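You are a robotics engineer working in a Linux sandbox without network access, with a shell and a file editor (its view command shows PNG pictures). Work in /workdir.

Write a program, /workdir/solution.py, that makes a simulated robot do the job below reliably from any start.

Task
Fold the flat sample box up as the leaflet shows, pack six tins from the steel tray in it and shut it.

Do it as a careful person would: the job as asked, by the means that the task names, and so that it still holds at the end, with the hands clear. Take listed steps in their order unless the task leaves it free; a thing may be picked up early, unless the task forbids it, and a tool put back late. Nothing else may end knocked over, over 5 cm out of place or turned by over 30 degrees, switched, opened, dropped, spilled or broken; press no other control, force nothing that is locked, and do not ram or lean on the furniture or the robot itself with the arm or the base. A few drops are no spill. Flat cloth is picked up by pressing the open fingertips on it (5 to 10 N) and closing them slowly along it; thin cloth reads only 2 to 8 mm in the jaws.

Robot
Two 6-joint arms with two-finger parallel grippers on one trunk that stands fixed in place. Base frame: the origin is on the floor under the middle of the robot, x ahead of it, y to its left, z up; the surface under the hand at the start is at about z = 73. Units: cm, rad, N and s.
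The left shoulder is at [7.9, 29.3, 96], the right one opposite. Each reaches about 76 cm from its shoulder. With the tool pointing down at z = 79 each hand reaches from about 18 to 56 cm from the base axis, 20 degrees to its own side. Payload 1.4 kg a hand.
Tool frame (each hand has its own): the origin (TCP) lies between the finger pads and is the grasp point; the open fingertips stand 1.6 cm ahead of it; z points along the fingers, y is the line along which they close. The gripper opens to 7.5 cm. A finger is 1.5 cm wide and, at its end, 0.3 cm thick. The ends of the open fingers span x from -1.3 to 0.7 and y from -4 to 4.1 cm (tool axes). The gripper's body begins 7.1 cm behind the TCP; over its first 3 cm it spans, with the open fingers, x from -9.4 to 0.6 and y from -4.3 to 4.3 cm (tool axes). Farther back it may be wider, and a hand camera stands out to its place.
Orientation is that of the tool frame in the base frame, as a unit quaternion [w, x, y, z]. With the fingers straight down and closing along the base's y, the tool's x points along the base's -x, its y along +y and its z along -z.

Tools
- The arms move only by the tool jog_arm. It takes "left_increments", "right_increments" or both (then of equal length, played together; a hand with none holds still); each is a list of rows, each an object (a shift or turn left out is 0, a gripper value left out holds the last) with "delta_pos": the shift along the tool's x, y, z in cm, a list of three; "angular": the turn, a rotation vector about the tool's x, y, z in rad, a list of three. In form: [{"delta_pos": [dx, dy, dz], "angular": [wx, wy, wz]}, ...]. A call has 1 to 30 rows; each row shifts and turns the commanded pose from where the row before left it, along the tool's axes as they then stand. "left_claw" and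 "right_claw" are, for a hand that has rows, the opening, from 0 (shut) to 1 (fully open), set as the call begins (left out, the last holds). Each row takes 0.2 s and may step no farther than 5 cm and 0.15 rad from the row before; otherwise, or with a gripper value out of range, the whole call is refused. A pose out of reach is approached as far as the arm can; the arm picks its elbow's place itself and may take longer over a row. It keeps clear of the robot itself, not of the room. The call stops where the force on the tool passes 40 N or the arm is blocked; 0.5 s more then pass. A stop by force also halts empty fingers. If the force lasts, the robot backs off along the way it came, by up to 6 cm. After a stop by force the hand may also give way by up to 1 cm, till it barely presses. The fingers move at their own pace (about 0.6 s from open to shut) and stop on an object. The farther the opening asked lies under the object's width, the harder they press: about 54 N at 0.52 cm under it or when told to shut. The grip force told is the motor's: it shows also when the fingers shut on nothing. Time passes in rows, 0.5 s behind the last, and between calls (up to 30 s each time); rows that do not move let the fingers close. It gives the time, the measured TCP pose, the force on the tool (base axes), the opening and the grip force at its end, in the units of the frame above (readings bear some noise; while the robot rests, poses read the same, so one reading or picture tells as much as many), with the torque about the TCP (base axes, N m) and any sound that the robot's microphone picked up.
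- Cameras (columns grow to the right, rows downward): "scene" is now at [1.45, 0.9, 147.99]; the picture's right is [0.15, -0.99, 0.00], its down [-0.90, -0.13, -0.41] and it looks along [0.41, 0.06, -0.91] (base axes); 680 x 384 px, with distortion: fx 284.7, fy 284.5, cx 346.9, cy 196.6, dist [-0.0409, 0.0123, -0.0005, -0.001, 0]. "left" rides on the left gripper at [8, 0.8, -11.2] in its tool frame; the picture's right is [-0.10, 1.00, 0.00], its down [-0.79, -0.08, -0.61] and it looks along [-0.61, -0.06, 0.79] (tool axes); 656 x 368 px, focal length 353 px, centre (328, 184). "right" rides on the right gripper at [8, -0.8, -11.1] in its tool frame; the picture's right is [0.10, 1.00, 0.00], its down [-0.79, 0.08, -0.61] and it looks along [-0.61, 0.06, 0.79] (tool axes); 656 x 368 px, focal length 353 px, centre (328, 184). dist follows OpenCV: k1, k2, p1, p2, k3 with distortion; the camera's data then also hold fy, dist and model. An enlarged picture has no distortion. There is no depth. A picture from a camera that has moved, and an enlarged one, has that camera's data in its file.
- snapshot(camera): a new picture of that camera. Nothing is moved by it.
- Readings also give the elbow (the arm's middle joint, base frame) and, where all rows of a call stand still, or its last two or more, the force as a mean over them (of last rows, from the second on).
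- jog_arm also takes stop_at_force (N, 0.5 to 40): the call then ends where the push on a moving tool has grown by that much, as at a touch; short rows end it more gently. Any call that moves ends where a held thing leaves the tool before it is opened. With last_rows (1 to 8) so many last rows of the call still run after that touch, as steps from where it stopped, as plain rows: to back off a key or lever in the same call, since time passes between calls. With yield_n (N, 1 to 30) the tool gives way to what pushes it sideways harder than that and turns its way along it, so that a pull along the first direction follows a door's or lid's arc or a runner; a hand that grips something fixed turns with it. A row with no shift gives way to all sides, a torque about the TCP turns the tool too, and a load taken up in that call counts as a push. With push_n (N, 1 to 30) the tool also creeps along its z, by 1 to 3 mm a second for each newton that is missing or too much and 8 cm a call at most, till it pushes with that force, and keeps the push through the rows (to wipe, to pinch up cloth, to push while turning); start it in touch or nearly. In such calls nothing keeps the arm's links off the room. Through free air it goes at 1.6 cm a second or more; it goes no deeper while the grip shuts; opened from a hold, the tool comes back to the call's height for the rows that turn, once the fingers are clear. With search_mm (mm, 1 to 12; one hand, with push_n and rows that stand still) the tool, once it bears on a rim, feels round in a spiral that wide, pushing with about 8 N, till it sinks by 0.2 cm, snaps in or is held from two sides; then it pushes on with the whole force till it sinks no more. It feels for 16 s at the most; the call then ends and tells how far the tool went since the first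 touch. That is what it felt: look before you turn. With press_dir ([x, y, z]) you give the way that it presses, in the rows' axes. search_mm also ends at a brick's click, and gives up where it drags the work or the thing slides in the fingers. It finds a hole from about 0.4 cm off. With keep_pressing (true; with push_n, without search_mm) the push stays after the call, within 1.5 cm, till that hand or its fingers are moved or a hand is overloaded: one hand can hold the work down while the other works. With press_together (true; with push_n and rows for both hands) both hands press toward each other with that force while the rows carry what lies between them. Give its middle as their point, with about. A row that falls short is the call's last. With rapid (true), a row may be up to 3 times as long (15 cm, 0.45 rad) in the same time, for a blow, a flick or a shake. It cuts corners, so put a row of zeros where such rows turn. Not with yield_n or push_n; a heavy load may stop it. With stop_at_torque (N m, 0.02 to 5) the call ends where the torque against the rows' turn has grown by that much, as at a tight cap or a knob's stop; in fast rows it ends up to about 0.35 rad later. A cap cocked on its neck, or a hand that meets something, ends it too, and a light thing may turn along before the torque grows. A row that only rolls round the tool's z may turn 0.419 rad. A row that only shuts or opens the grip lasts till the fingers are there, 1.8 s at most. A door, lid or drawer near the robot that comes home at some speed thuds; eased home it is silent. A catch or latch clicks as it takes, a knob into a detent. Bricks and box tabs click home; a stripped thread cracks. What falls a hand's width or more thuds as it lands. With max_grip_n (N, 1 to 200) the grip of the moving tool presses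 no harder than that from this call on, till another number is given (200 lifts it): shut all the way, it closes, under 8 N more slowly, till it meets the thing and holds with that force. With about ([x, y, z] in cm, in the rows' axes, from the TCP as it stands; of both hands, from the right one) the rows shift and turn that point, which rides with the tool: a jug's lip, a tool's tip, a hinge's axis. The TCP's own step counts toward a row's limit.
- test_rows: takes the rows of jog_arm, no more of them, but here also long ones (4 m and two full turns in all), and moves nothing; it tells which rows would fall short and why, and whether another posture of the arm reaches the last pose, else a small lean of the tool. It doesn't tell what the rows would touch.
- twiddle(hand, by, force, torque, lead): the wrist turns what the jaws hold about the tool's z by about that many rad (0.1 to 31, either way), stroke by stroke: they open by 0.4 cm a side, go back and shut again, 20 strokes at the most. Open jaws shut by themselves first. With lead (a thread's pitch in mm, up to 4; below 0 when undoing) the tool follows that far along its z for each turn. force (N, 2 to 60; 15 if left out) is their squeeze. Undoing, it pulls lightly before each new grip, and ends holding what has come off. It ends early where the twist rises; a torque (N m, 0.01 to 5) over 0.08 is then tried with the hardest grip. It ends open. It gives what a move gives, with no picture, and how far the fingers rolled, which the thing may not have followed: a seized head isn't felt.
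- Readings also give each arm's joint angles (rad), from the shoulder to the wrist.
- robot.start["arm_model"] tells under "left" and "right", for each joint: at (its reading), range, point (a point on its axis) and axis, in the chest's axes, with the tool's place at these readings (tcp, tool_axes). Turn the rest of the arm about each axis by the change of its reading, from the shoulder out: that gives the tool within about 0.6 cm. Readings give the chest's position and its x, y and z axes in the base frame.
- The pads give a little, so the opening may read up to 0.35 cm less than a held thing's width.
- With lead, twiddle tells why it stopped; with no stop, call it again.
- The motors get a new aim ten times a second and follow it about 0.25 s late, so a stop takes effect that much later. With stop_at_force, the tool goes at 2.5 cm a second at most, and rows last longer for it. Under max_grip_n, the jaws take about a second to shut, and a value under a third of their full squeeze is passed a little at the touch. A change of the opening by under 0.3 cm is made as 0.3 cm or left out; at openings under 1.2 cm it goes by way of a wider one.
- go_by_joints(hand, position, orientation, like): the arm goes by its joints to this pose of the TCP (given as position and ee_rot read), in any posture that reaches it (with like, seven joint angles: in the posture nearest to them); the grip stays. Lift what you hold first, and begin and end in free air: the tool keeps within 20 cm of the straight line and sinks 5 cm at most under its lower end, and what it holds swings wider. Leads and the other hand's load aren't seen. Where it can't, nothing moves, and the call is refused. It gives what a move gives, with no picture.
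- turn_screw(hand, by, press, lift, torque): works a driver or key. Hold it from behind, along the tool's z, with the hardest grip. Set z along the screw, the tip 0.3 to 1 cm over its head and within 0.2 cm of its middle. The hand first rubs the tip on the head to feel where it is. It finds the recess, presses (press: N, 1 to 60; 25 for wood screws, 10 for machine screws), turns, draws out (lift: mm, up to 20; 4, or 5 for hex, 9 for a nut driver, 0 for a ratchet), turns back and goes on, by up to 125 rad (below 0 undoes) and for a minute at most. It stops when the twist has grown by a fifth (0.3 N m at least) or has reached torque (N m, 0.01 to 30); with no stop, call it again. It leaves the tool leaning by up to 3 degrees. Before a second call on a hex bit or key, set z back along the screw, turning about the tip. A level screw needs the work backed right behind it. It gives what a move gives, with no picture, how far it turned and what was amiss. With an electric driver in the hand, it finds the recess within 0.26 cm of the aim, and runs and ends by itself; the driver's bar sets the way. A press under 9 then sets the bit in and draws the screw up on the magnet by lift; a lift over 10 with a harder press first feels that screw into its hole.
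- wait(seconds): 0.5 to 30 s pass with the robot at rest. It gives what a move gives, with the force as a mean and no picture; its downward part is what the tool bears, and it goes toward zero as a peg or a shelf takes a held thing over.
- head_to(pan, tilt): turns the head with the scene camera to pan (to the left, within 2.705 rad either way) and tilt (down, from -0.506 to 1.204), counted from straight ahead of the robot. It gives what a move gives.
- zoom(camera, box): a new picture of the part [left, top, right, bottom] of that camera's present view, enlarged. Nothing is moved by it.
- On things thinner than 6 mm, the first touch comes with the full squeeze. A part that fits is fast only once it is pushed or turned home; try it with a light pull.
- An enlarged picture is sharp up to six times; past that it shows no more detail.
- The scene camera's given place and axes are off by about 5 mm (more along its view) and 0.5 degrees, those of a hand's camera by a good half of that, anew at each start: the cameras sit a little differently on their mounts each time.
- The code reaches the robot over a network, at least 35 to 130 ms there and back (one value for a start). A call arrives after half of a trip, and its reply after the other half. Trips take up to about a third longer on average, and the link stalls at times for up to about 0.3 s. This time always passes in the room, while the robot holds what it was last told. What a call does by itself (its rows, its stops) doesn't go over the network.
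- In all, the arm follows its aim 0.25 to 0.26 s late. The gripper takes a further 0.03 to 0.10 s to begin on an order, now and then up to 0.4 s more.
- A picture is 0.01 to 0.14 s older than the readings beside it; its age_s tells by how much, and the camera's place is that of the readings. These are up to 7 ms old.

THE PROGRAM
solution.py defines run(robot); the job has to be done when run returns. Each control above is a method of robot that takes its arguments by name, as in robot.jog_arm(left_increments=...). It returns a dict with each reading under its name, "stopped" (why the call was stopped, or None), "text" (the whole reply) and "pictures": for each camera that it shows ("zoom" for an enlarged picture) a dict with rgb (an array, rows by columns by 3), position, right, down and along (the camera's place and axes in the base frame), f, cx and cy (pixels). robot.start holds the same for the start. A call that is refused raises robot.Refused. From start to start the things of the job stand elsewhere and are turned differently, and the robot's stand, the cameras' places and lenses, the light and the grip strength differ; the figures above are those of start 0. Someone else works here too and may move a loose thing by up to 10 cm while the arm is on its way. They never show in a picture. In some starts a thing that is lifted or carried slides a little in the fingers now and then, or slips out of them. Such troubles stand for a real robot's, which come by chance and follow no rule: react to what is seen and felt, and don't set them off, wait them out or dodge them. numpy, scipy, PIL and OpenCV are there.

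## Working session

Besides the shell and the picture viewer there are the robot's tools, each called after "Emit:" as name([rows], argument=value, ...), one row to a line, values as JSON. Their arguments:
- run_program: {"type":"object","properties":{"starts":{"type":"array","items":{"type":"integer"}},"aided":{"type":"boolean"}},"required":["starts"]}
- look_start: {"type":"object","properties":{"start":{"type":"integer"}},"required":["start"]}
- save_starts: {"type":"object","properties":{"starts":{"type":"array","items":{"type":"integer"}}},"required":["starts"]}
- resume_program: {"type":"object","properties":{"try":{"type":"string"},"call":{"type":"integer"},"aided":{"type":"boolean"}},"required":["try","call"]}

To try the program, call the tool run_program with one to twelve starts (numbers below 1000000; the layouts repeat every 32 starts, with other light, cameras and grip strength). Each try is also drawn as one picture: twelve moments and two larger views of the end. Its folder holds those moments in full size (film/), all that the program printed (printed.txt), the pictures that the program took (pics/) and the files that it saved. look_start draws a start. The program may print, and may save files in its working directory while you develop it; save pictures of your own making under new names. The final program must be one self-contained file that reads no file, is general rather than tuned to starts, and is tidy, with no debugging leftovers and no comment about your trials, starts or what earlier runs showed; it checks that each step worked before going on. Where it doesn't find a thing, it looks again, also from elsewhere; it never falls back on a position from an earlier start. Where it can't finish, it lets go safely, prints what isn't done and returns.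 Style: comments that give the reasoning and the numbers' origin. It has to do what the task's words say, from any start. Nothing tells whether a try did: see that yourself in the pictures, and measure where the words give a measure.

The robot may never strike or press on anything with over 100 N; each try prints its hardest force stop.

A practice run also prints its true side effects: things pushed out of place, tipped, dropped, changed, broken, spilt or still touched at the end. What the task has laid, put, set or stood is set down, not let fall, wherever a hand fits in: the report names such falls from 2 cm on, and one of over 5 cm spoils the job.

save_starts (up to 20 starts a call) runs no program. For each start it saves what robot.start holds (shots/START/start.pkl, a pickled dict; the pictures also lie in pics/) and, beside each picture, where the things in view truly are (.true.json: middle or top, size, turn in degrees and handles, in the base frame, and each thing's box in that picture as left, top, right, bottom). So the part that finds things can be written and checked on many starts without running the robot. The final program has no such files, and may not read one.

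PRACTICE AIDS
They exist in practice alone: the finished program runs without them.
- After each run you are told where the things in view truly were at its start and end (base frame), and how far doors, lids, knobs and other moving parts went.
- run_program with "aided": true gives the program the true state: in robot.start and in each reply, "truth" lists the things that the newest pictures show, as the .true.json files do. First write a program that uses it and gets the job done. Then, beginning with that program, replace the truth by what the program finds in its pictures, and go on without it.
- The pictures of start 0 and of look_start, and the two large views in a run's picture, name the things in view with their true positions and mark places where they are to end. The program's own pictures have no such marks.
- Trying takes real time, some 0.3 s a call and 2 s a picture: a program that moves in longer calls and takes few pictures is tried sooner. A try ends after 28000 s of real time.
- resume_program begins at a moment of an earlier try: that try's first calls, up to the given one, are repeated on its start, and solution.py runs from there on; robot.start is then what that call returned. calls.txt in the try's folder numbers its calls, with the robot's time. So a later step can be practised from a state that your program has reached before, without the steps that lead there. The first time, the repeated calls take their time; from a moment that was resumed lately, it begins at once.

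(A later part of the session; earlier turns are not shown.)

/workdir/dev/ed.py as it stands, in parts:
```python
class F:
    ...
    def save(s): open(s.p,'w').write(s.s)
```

Emit:
run_program(starts=[192,193,194])

```text
start 192: the program ran to its end; ended at 1135 s after 778 calls; force stops 0; side effects: none; picture: runs/077_start192/film.png
truly, at the start (base frame, cm): flat sample box middle [35.2, -18.1, 73.1], turned -163.0 degrees; tin middle [34.5, 10.6, 74.5], turned -73.0 degrees; flat sample box inside top [35.3, -18.3, 73.3], turned -163.0 degrees; tin middle [41.5, 7.7, 74.5], turned -50.0 degrees; tin middle [37.4, 17.7, 74.5], turned -27.0 degrees; tin middle [44.4, 14.7, 74.5], turned -4.0 degrees; tin middle [40.4, 24.7, 74.5], turned 19.0 degrees; tin middle [47.4, 21.7, 74.5], turned 42.0 degrees; flat sample box wall top middle [31.5, -5.8, 73.1], turned to -0.0 degrees (shut 90.0, open 0.0); flat sample box front wall middle [32.3, -8.4, 73.1], turned to -0.0 degrees (shut 90.0, open 0.0); flat sample box inner wall middle [30.7, -3.2, 73.1], turned to 0.0 degrees (shut 90.0, open 0.0); flat sample box left front ear middle [43.8, -4.8, 73.1], turned to -0.0 degrees (shut 90.0, open 0.0); flat sample box right front ear middle [20.7, -11.8, 73.1], turned to -0.0 degrees (shut 90.0, open 0.0); flat sample box left side middle [46.8, -14.6, 73.1], turned to 0.0 degrees (shut 90.0, open 0.0); flat sample box right side middle [23.6, -21.7, 73.1], turned to 0.0 degrees (shut 90.0, open 0.0); steel tray middle [40.9, 16.2, 73.6], turned -23.0 degrees
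truly, at the end (base frame, cm): flat sample box middle [37.2, -21.9, 73.1], turned -177.0 degrees; tin middle [31.5, -19.5, 74.4], turned 21.0 degrees; flat sample box inside top [37.2, -22.1, 73.3], turned -177.0 degrees; tin middle [42.2, -18.7, 74.4], turned -15.0 degrees; tin middle [36.8, -18.9, 74.4], turned 9.0 degrees; tin middle [37.0, -24.9, 74.4], turned -3.0 degrees; tin middle [31.9, -25.5, 74.4], turned 19.0 degrees; tin middle [42.0, -24.6, 74.4], turned -47.0 degrees; flat sample box right back ear middle [30.7, -29.6, 75.6], turned to 89.6 degrees (shut 90.0, open 0.0); flat sample box back wall middle [37.6, -29.6, 75.6], turned to 89.8 degrees (shut 90.0, open 0.0); flat sample box lid middle [37.2, -22.4, 77.7], turned to 92.8 degrees (shut 90.0, open 0.0); flat sample box right lid wing middle [28.2, -22.6, 75.8], turned to 93.8 degrees (shut 90.0, open 0.0); flat sample box right side middle [27.5, -22.4, 75.6], turned to 89.5 degrees (shut 90.0, open 0.0); steel tray middle [40.9, 16.2, 73.6], turned -23.0 degrees; flat sample box left lid wing middle [46.2, -21.8, 75.8], turned to 94.9 degrees (shut 90.0, open 0.0); flat sample box left side middle [46.9, -21.4, 75.6], turned to 89.5 degrees (shut 90.0, open 0.0)
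truly, parts that move: flat sample box wall top turns from 90 (shut) to 0 (open) degrees: -0 at the start, -0.4 to 98 on the way, 86.4 at the end; flat sample box front wall turns from 90 (shut) to 0 (open) degrees: -0 at the start, -1.2 to 93.4 on the way, 89.4 at the end; flat sample box inner wall turns from 90 (shut) to 0 (open) degrees: 0 at the start, -0.1 to 112.7 on the way, 92.7 at the end; flat sample box left front ear turns from 90 (shut) to 0 (open) degrees: -0 at the start, -24.6 to 141.4 on the way, 89.6 at the end; flat sample box right front ear turns from 90 (shut) to 0 (open) degrees: -0 at the start, -13.3 to 140.8 on the way, 89.6 at the end; flat sample box left side turns from 90 (shut) to 0 (open) degrees: 0 at the start, 0 to 147.7 on the way, 89.5 at the end; flat sample box right side turns from 90 (shut) to 0 (open) degrees: 0 at the start, 0 to 143.2 on the way, 89.5 at the end; flat sample box right lid wing turns from 90 (shut) to 0 (open) degrees: 0 at the start, 0 to 171.6 on the way, 93.8 at the end
The box is folded, holds six tins and is shut.

start 193: the program ran to its end; ended at 1304 s after 886 calls; force stops 1, the hardest at 40 N; side effects: none; picture: runs/077_start193/film.png
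truly, at the start (base frame, cm): flat sample box middle [46.2, -3.3, 73.1], turned 165.0 degrees; tin middle [37.8, 20.9, 74.5], turned 144.0 degrees; flat sample box inside top [46.2, -3.4, 73.3], turned 165.0 degrees; tin middle [45.3, 22.5, 74.5], turned 98.0 degrees; tin middle [51.2, 31.5, 74.5], turned 75.0 degrees; tin middle [36.3, 28.4, 74.5], turned 167.0 degrees; tin middle [52.7, 24.0, 74.5], turned 52.0 degrees; tin middle [43.7, 29.9, 74.5], turned 121.0 degrees; flat sample box right side middle [34.5, -0.1, 73.1], turned to 0.0 degrees (shut 90.0, open 0.0); flat sample box right back ear middle [31.9, -9.9, 73.1], turned to 0.0 degrees (shut 90.0, open 0.0); flat sample box right front ear middle [37.2, 9.8, 73.1], turned to -0.0 degrees (shut 90.0, open 0.0); steel tray middle [44.5, 26.2, 73.6], turned 102.0 degrees; flat sample box right lid wing middle [30.3, -19.8, 73.1], turned to 0.0 degrees (shut 90.0, open 0.0); flat sample box back wall middle [43.6, -13.1, 73.1], turned to -0.0 degrees (shut 90.0, open 0.0); flat sample box front wall middle [48.8, 6.5, 73.1], turned to -0.0 degrees (shut 90.0, open 0.0); flat sample box wall top middle [49.5, 9.2, 73.1], turned to -0.0 degrees (shut 90.0, open 0.0)
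truly, at the end (base frame, cm): flat sample box middle [40.0, -21.4, 73.1], turned -178.0 degrees; tin middle [45.3, -24.6, 74.4], turned 9.0 degrees; flat sample box inside top [40.0, -21.6, 73.3], turned -178.0 degrees; tin middle [39.9, -24.8, 74.4], turned 163.0 degrees; tin middle [34.6, -24.8, 74.4], turned -143.0 degrees; tin middle [44.7, -18.6, 74.4], turned -48.0 degrees; tin middle [40.0, -19.0, 74.4], turned -76.0 degrees; tin middle [34.3, -19.1, 74.4], turned -176.0 degrees; flat sample box right back ear middle [33.3, -29.0, 75.6], turned to 89.5 degrees (shut 90.0, open 0.0); flat sample box back wall middle [40.2, -29.2, 75.6], turned to 87.6 degrees (shut 90.0, open 0.0); flat sample box lid middle [40.0, -22.1, 77.7], turned to 95.0 degrees (shut 90.0, open 0.0); steel tray middle [44.5, 26.2, 73.6], turned 102.0 degrees; flat sample box right lid wing middle [30.9, -22.2, 75.8], turned to 93.9 degrees (shut 90.0, open 0.0); flat sample box right side middle [30.3, -21.7, 75.6], turned to 89.7 degrees (shut 90.0, open 0.0); flat sample box left lid wing middle [49.0, -21.6, 75.8], turned to 93.6 degrees (shut 90.0, open 0.0); flat sample box left side middle [49.6, -21.1, 75.6], turned to 89.7 degrees (shut 90.0, open 0.0)
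truly, parts that move: flat sample box right side turns from 90 (shut) to 0 (open) degrees: 0 at the start, 0 to 140.5 on the way, 89.7 at the end; flat sample box right back ear turns from 90 (shut) to 0 (open) degrees: 0 at the start, -9 to 172 on the way, 89.5 at the end; flat sample box right front ear turns from 90 (shut) to 0 (open) degrees: -0 at the start, -8.9 to 142.3 on the way, 89.6 at the end; flat sample box right lid wing turns from 90 (shut) to 0 (open) degrees: 0 at the start, 0 to 171.8 on the way, 93.9 at the end; flat sample box back wall turns from 90 (shut) to 0 (open) degrees: -0 at the start, -1.5 to 90.6 on the way, 87.6 at the end; flat sample box front wall turns from 90 (shut) to 0 (open) degrees: -0 at the start, -3.4 to 93.7 on the way, 89.4 at the end; flat sample box wall top turns from 90 (shut) to 0 (open) degrees: -0 at the start, -0.5 to 92.5 on the way, 91 at the end; flat sample box lid flap turns from 90 (shut) to 0 (open) degrees: 0 at the start, 0 to 111.2 on the way, 84.7 at the end
While raising the near side: stopped in row 1 (right hand): the force on the tool passed its limit at 40 N (the readings are from after the stop); the commanded pose is now the measured one.
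While packing the tins: a tin is not where it was.
The box is folded, holds six tins and is shut.

start 194: the program ran to its end; ended at 1300 s after 917 calls; force stops 2, the hardest at 40 N; side effects: none; picture: runs/077_start194/film.png
truly, at the start (base frame, cm): flat sample box middle [45.8, -8.0, 73.1], turned 164.0 degrees; tin middle [52.4, 33.1, 74.5], turned 86.0 degrees; flat sample box inside top [45.7, -8.1, 73.3], turned 164.0 degrees; tin middle [41.7, 32.8, 74.5], turned 155.0 degrees; tin middle [47.2, 27.6, 74.5], turned 132.0 degrees; tin middle [41.9, 22.1, 74.5], turned 178.0 degrees; tin middle [46.9, 38.3, 74.5], turned 109.0 degrees; tin middle [36.4, 27.3, 74.5], turned -159.0 degrees; flat sample box right side middle [34.1, -4.7, 73.1], turned to 0.0 degrees (shut 90.0, open 0.0); flat sample box right front ear middle [36.8, 5.2, 73.1], turned to -0.0 degrees (shut 90.0, open 0.0); flat sample box right back ear middle [31.4, -14.4, 73.1], turned to 0.0 degrees (shut 90.0, open 0.0); flat sample box front wall middle [48.5, 1.8, 73.1], turned to -0.0 degrees (shut 90.0, open 0.0); flat sample box wall top middle [49.2, 4.5, 73.1], turned to -0.0 degrees (shut 90.0, open 0.0); flat sample box back wall middle [43.1, -17.7, 73.1], turned to -0.0 degrees (shut 90.0, open 0.0); flat sample box right lid wing middle [29.7, -24.3, 73.1], turned to 0.0 degrees (shut 90.0, open 0.0); flat sample box inner wall middle [49.9, 7.1, 73.1], turned to -0.0 degrees (shut 90.0, open 0.0)
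truly, at the end (base frame, cm): flat sample box middle [41.4, -21.1, 73.1], turned -174.0 degrees; tin middle [46.6, -23.7, 74.4], turned 149.0 degrees; flat sample box inside top [41.4, -21.3, 73.3], turned -174.0 degrees; tin middle [41.1, -24.3, 74.4], turned -163.0 degrees; tin middle [36.3, -25.1, 74.4], turned -147.0 degrees; tin middle [46.4, -17.2, 74.4], turned -177.0 degrees; tin middle [41.0, -18.6, 74.4], turned 68.0 degrees; tin middle [35.6, -19.3, 74.4], turned 120.0 degrees; flat sample box right back ear middle [35.3, -29.1, 75.6], turned to 89.6 degrees (shut 90.0, open 0.0); steel tray middle [44.4, 30.2, 73.6], turned 136.0 degrees; flat sample box back wall middle [42.3, -28.8, 75.6], turned to 87.6 degrees (shut 90.0, open 0.0); flat sample box right lid wing middle [32.4, -22.6, 75.8], turned to 94.0 degrees (shut 90.0, open 0.0); flat sample box right side middle [31.8, -22.1, 75.6], turned to 89.7 degrees (shut 90.0, open 0.0); flat sample box lid middle [41.5, -21.8, 77.7], turned to 95.0 degrees (shut 90.0, open 0.0); flat sample box left lid wing middle [50.5, -20.6, 75.8], turned to 92.8 degrees (shut 90.0, open 0.0); flat sample box right front ear middle [33.9, -14.5, 75.6], turned to 89.6 degrees (shut 90.0, open 0.0)
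truly, parts that move: flat sample box right side turns from 90 (shut) to 0 (open) degrees: 0 at the start, 0 to 140.9 on the way, 89.7 at the end; flat sample box right front ear turns from 90 (shut) to 0 (open) degrees: -0 at the start, -9.8 to 142.7 on the way, 89.6 at the end; flat sample box right back ear turns from 90 (shut) to 0 (open) degrees: 0 at the start, -10 to 172 on the way, 89.6 at the end; flat sample box front wall turns from 90 (shut) to 0 (open) degrees: -0 at the start, -2.5 to 92.7 on the way, 89.4 at the end; flat sample box wall top turns from 90 (shut) to 0 (open) degrees: -0 at the start, -0.5 to 97.7 on the way, 92.2 at the end; flat sample box back wall turns from 90 (shut) to 0 (open) degrees: -0 at the start, -1.8 to 90.6 on the way, 87.6 at the end; flat sample box right lid wing turns from 90 (shut) to 0 (open) degrees: 0 at the start, 0 to 171.5 on the way, 94 at the end; flat sample box inner wall turns from 90 (shut) to 0 (open) degrees: -0 at the start, -0.1 to 110 on the way, 87 at the end
While raising the near side: stopped in row 1 (right hand): the force on the tool passed its limit at 40 N (the readings are from after the stop); the commanded pose is now the measured one.
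While raising the far side: stopped in row 1 (right hand): the force on the tool passed its limit at 40 N (the readings are from after the stop); the commanded pose is now the measured one.
The box is folded, holds six tins and is shut.
```

```bash
cd /workdir; for s in 192 193 194; do echo $s; ls runs/077_start$s/pics/*.png | tail -22 | xargs -n1 basename | tr '\n' ' '; echo; done; ls runs/076_start178/pics/*.png | tail -22 | xargs -n1 basename | tr '\n' ' '
```

```text
192
690_right.png 697_right.png 706_left.png 719_right.png 726_right.png 733_right.png 741_right.png 748_right.png 755_right.png 762_right.png 769_right.png 777_scene.png 778_zoom.png 779_zoom.png 781_left.png 789_right.png 799_left.png 820_scene.png 821_zoom.png 823_right.png 832_scene.png 833_zoom.png 
193
788_right.png 795_right.png 803_left.png 817_right.png 824_right.png 832_left.png 846_right.png 853_right.png 861_left.png 874_right.png 881_right.png 889_scene.png 890_zoom.png 891_zoom.png 893_left.png 901_right.png 911_left.png 931_scene.png 932_zoom.png 934_right.png 943_scene.png 944_zoom.png 
194
819_right.png 826_right.png 834_left.png 848_right.png 855_right.png 863_left.png 876_right.png 883_right.png 892_left.png 905_right.png 912_right.png 919_scene.png 920_zoom.png 921_zoom.png 923_left.png 929_right.png 939_left.png 959_scene.png 960_zoom.png 962_right.png 973_scene.png 974_zoom.png 
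755_left.png 769_right.png 776_right.png 783_right.png 790_right.png 798_left.png 812_right.png 819_right.png 827_left.png 842_right.png 849_right.png 856_scene.png 857_zoom.png 858_zoom.png 860_left.png 868_right.png 879_left.png 898_scene.png 899_zoom.png 901_right.png 909_scene.png 910_zoom.png 
```

View /workdir/runs/077_start192/film.png

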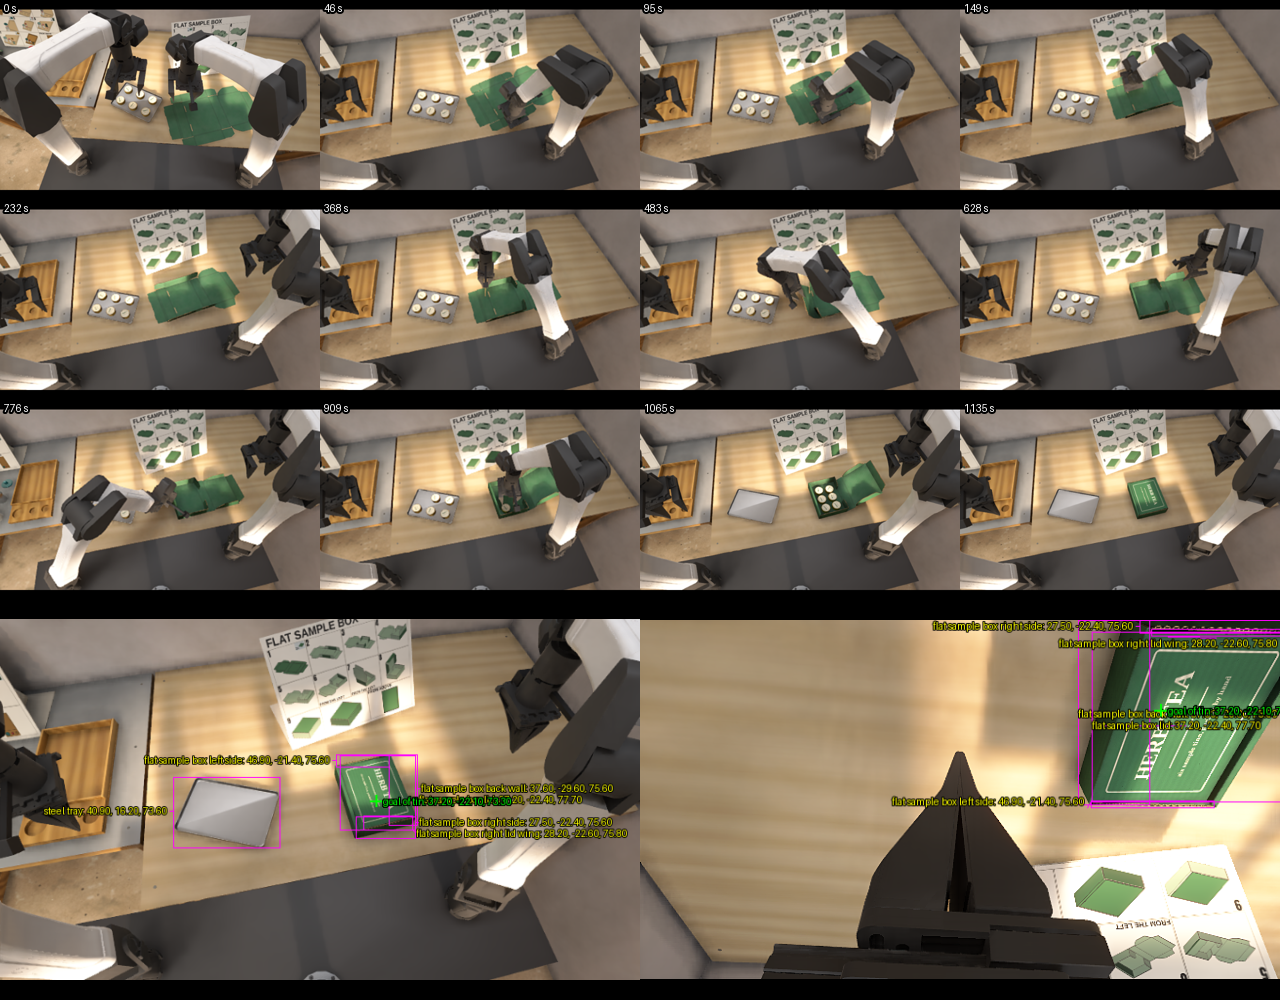

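```bash
cd /workdir; python3 -c "
from PIL import Image, ImageDraw
S={192:('778','833'),193:('890','944'),194:('920','974')}
W,H=640,360
m=Image.new('RGB',(2*W,3*H))
for i,(s,n) in enumerate(S.items()):
    for j,k in enumerate(n):
        im=Image.open(f'runs/077_start{s}/pics/{k}_zoom.png').convert('RGB'); im.thumbnail((W,H))
        ImageDraw.Draw(im).text((5,5),f'{s} {k}',fill=(255,255,0))
        m.paste(im,(j*W,i*H))
m.save('dev/check_077.png')
"; cmp solution.py dev/solution_076.py && echo same
```

```text
same
```

View /workdir/dev/check_077.png

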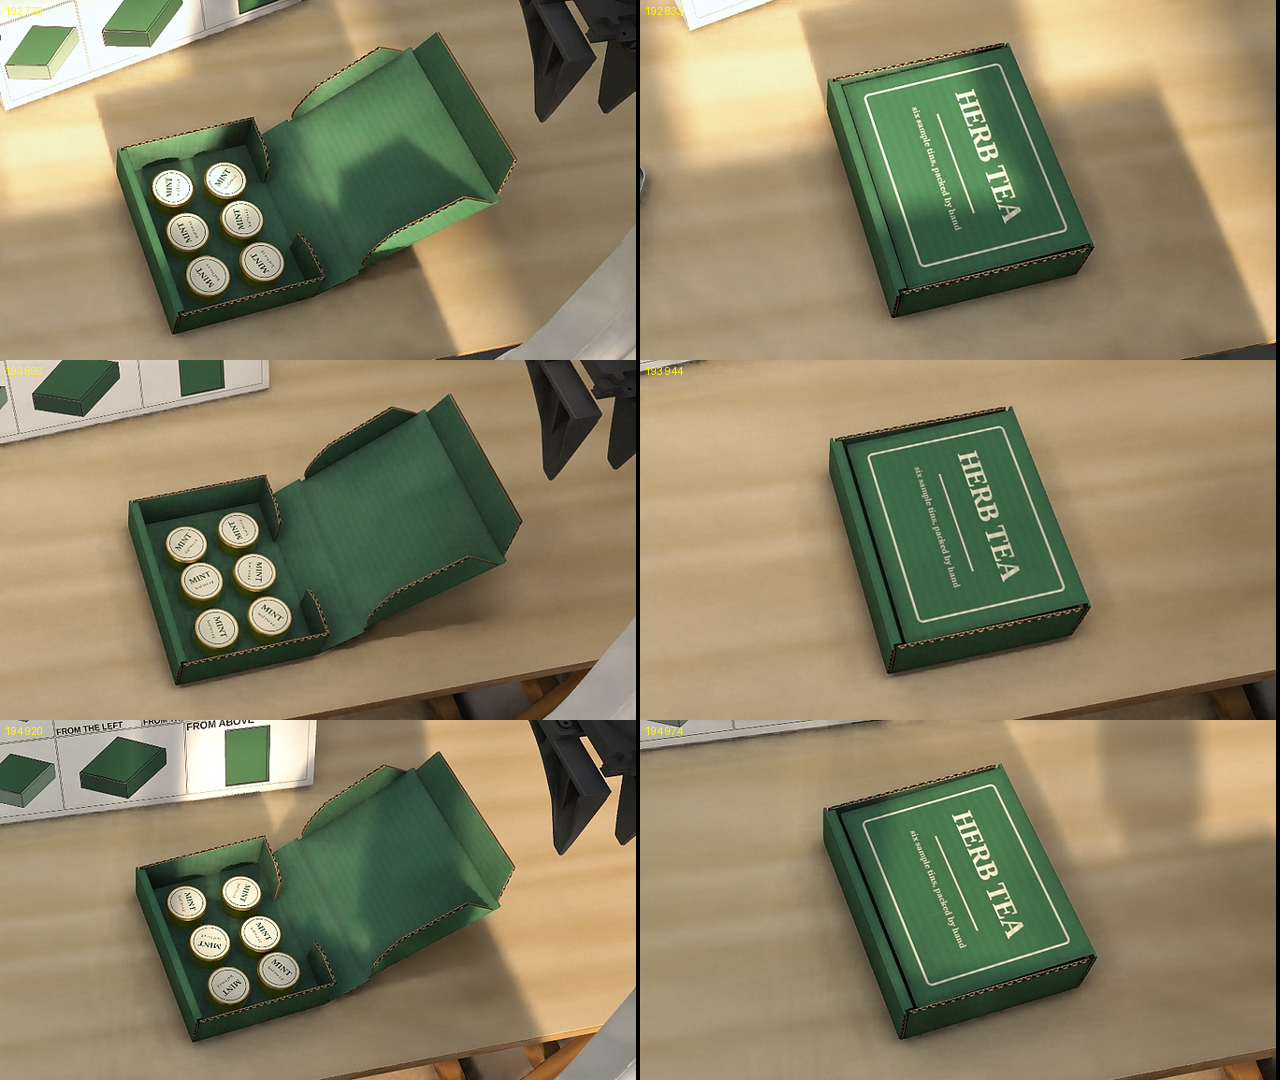

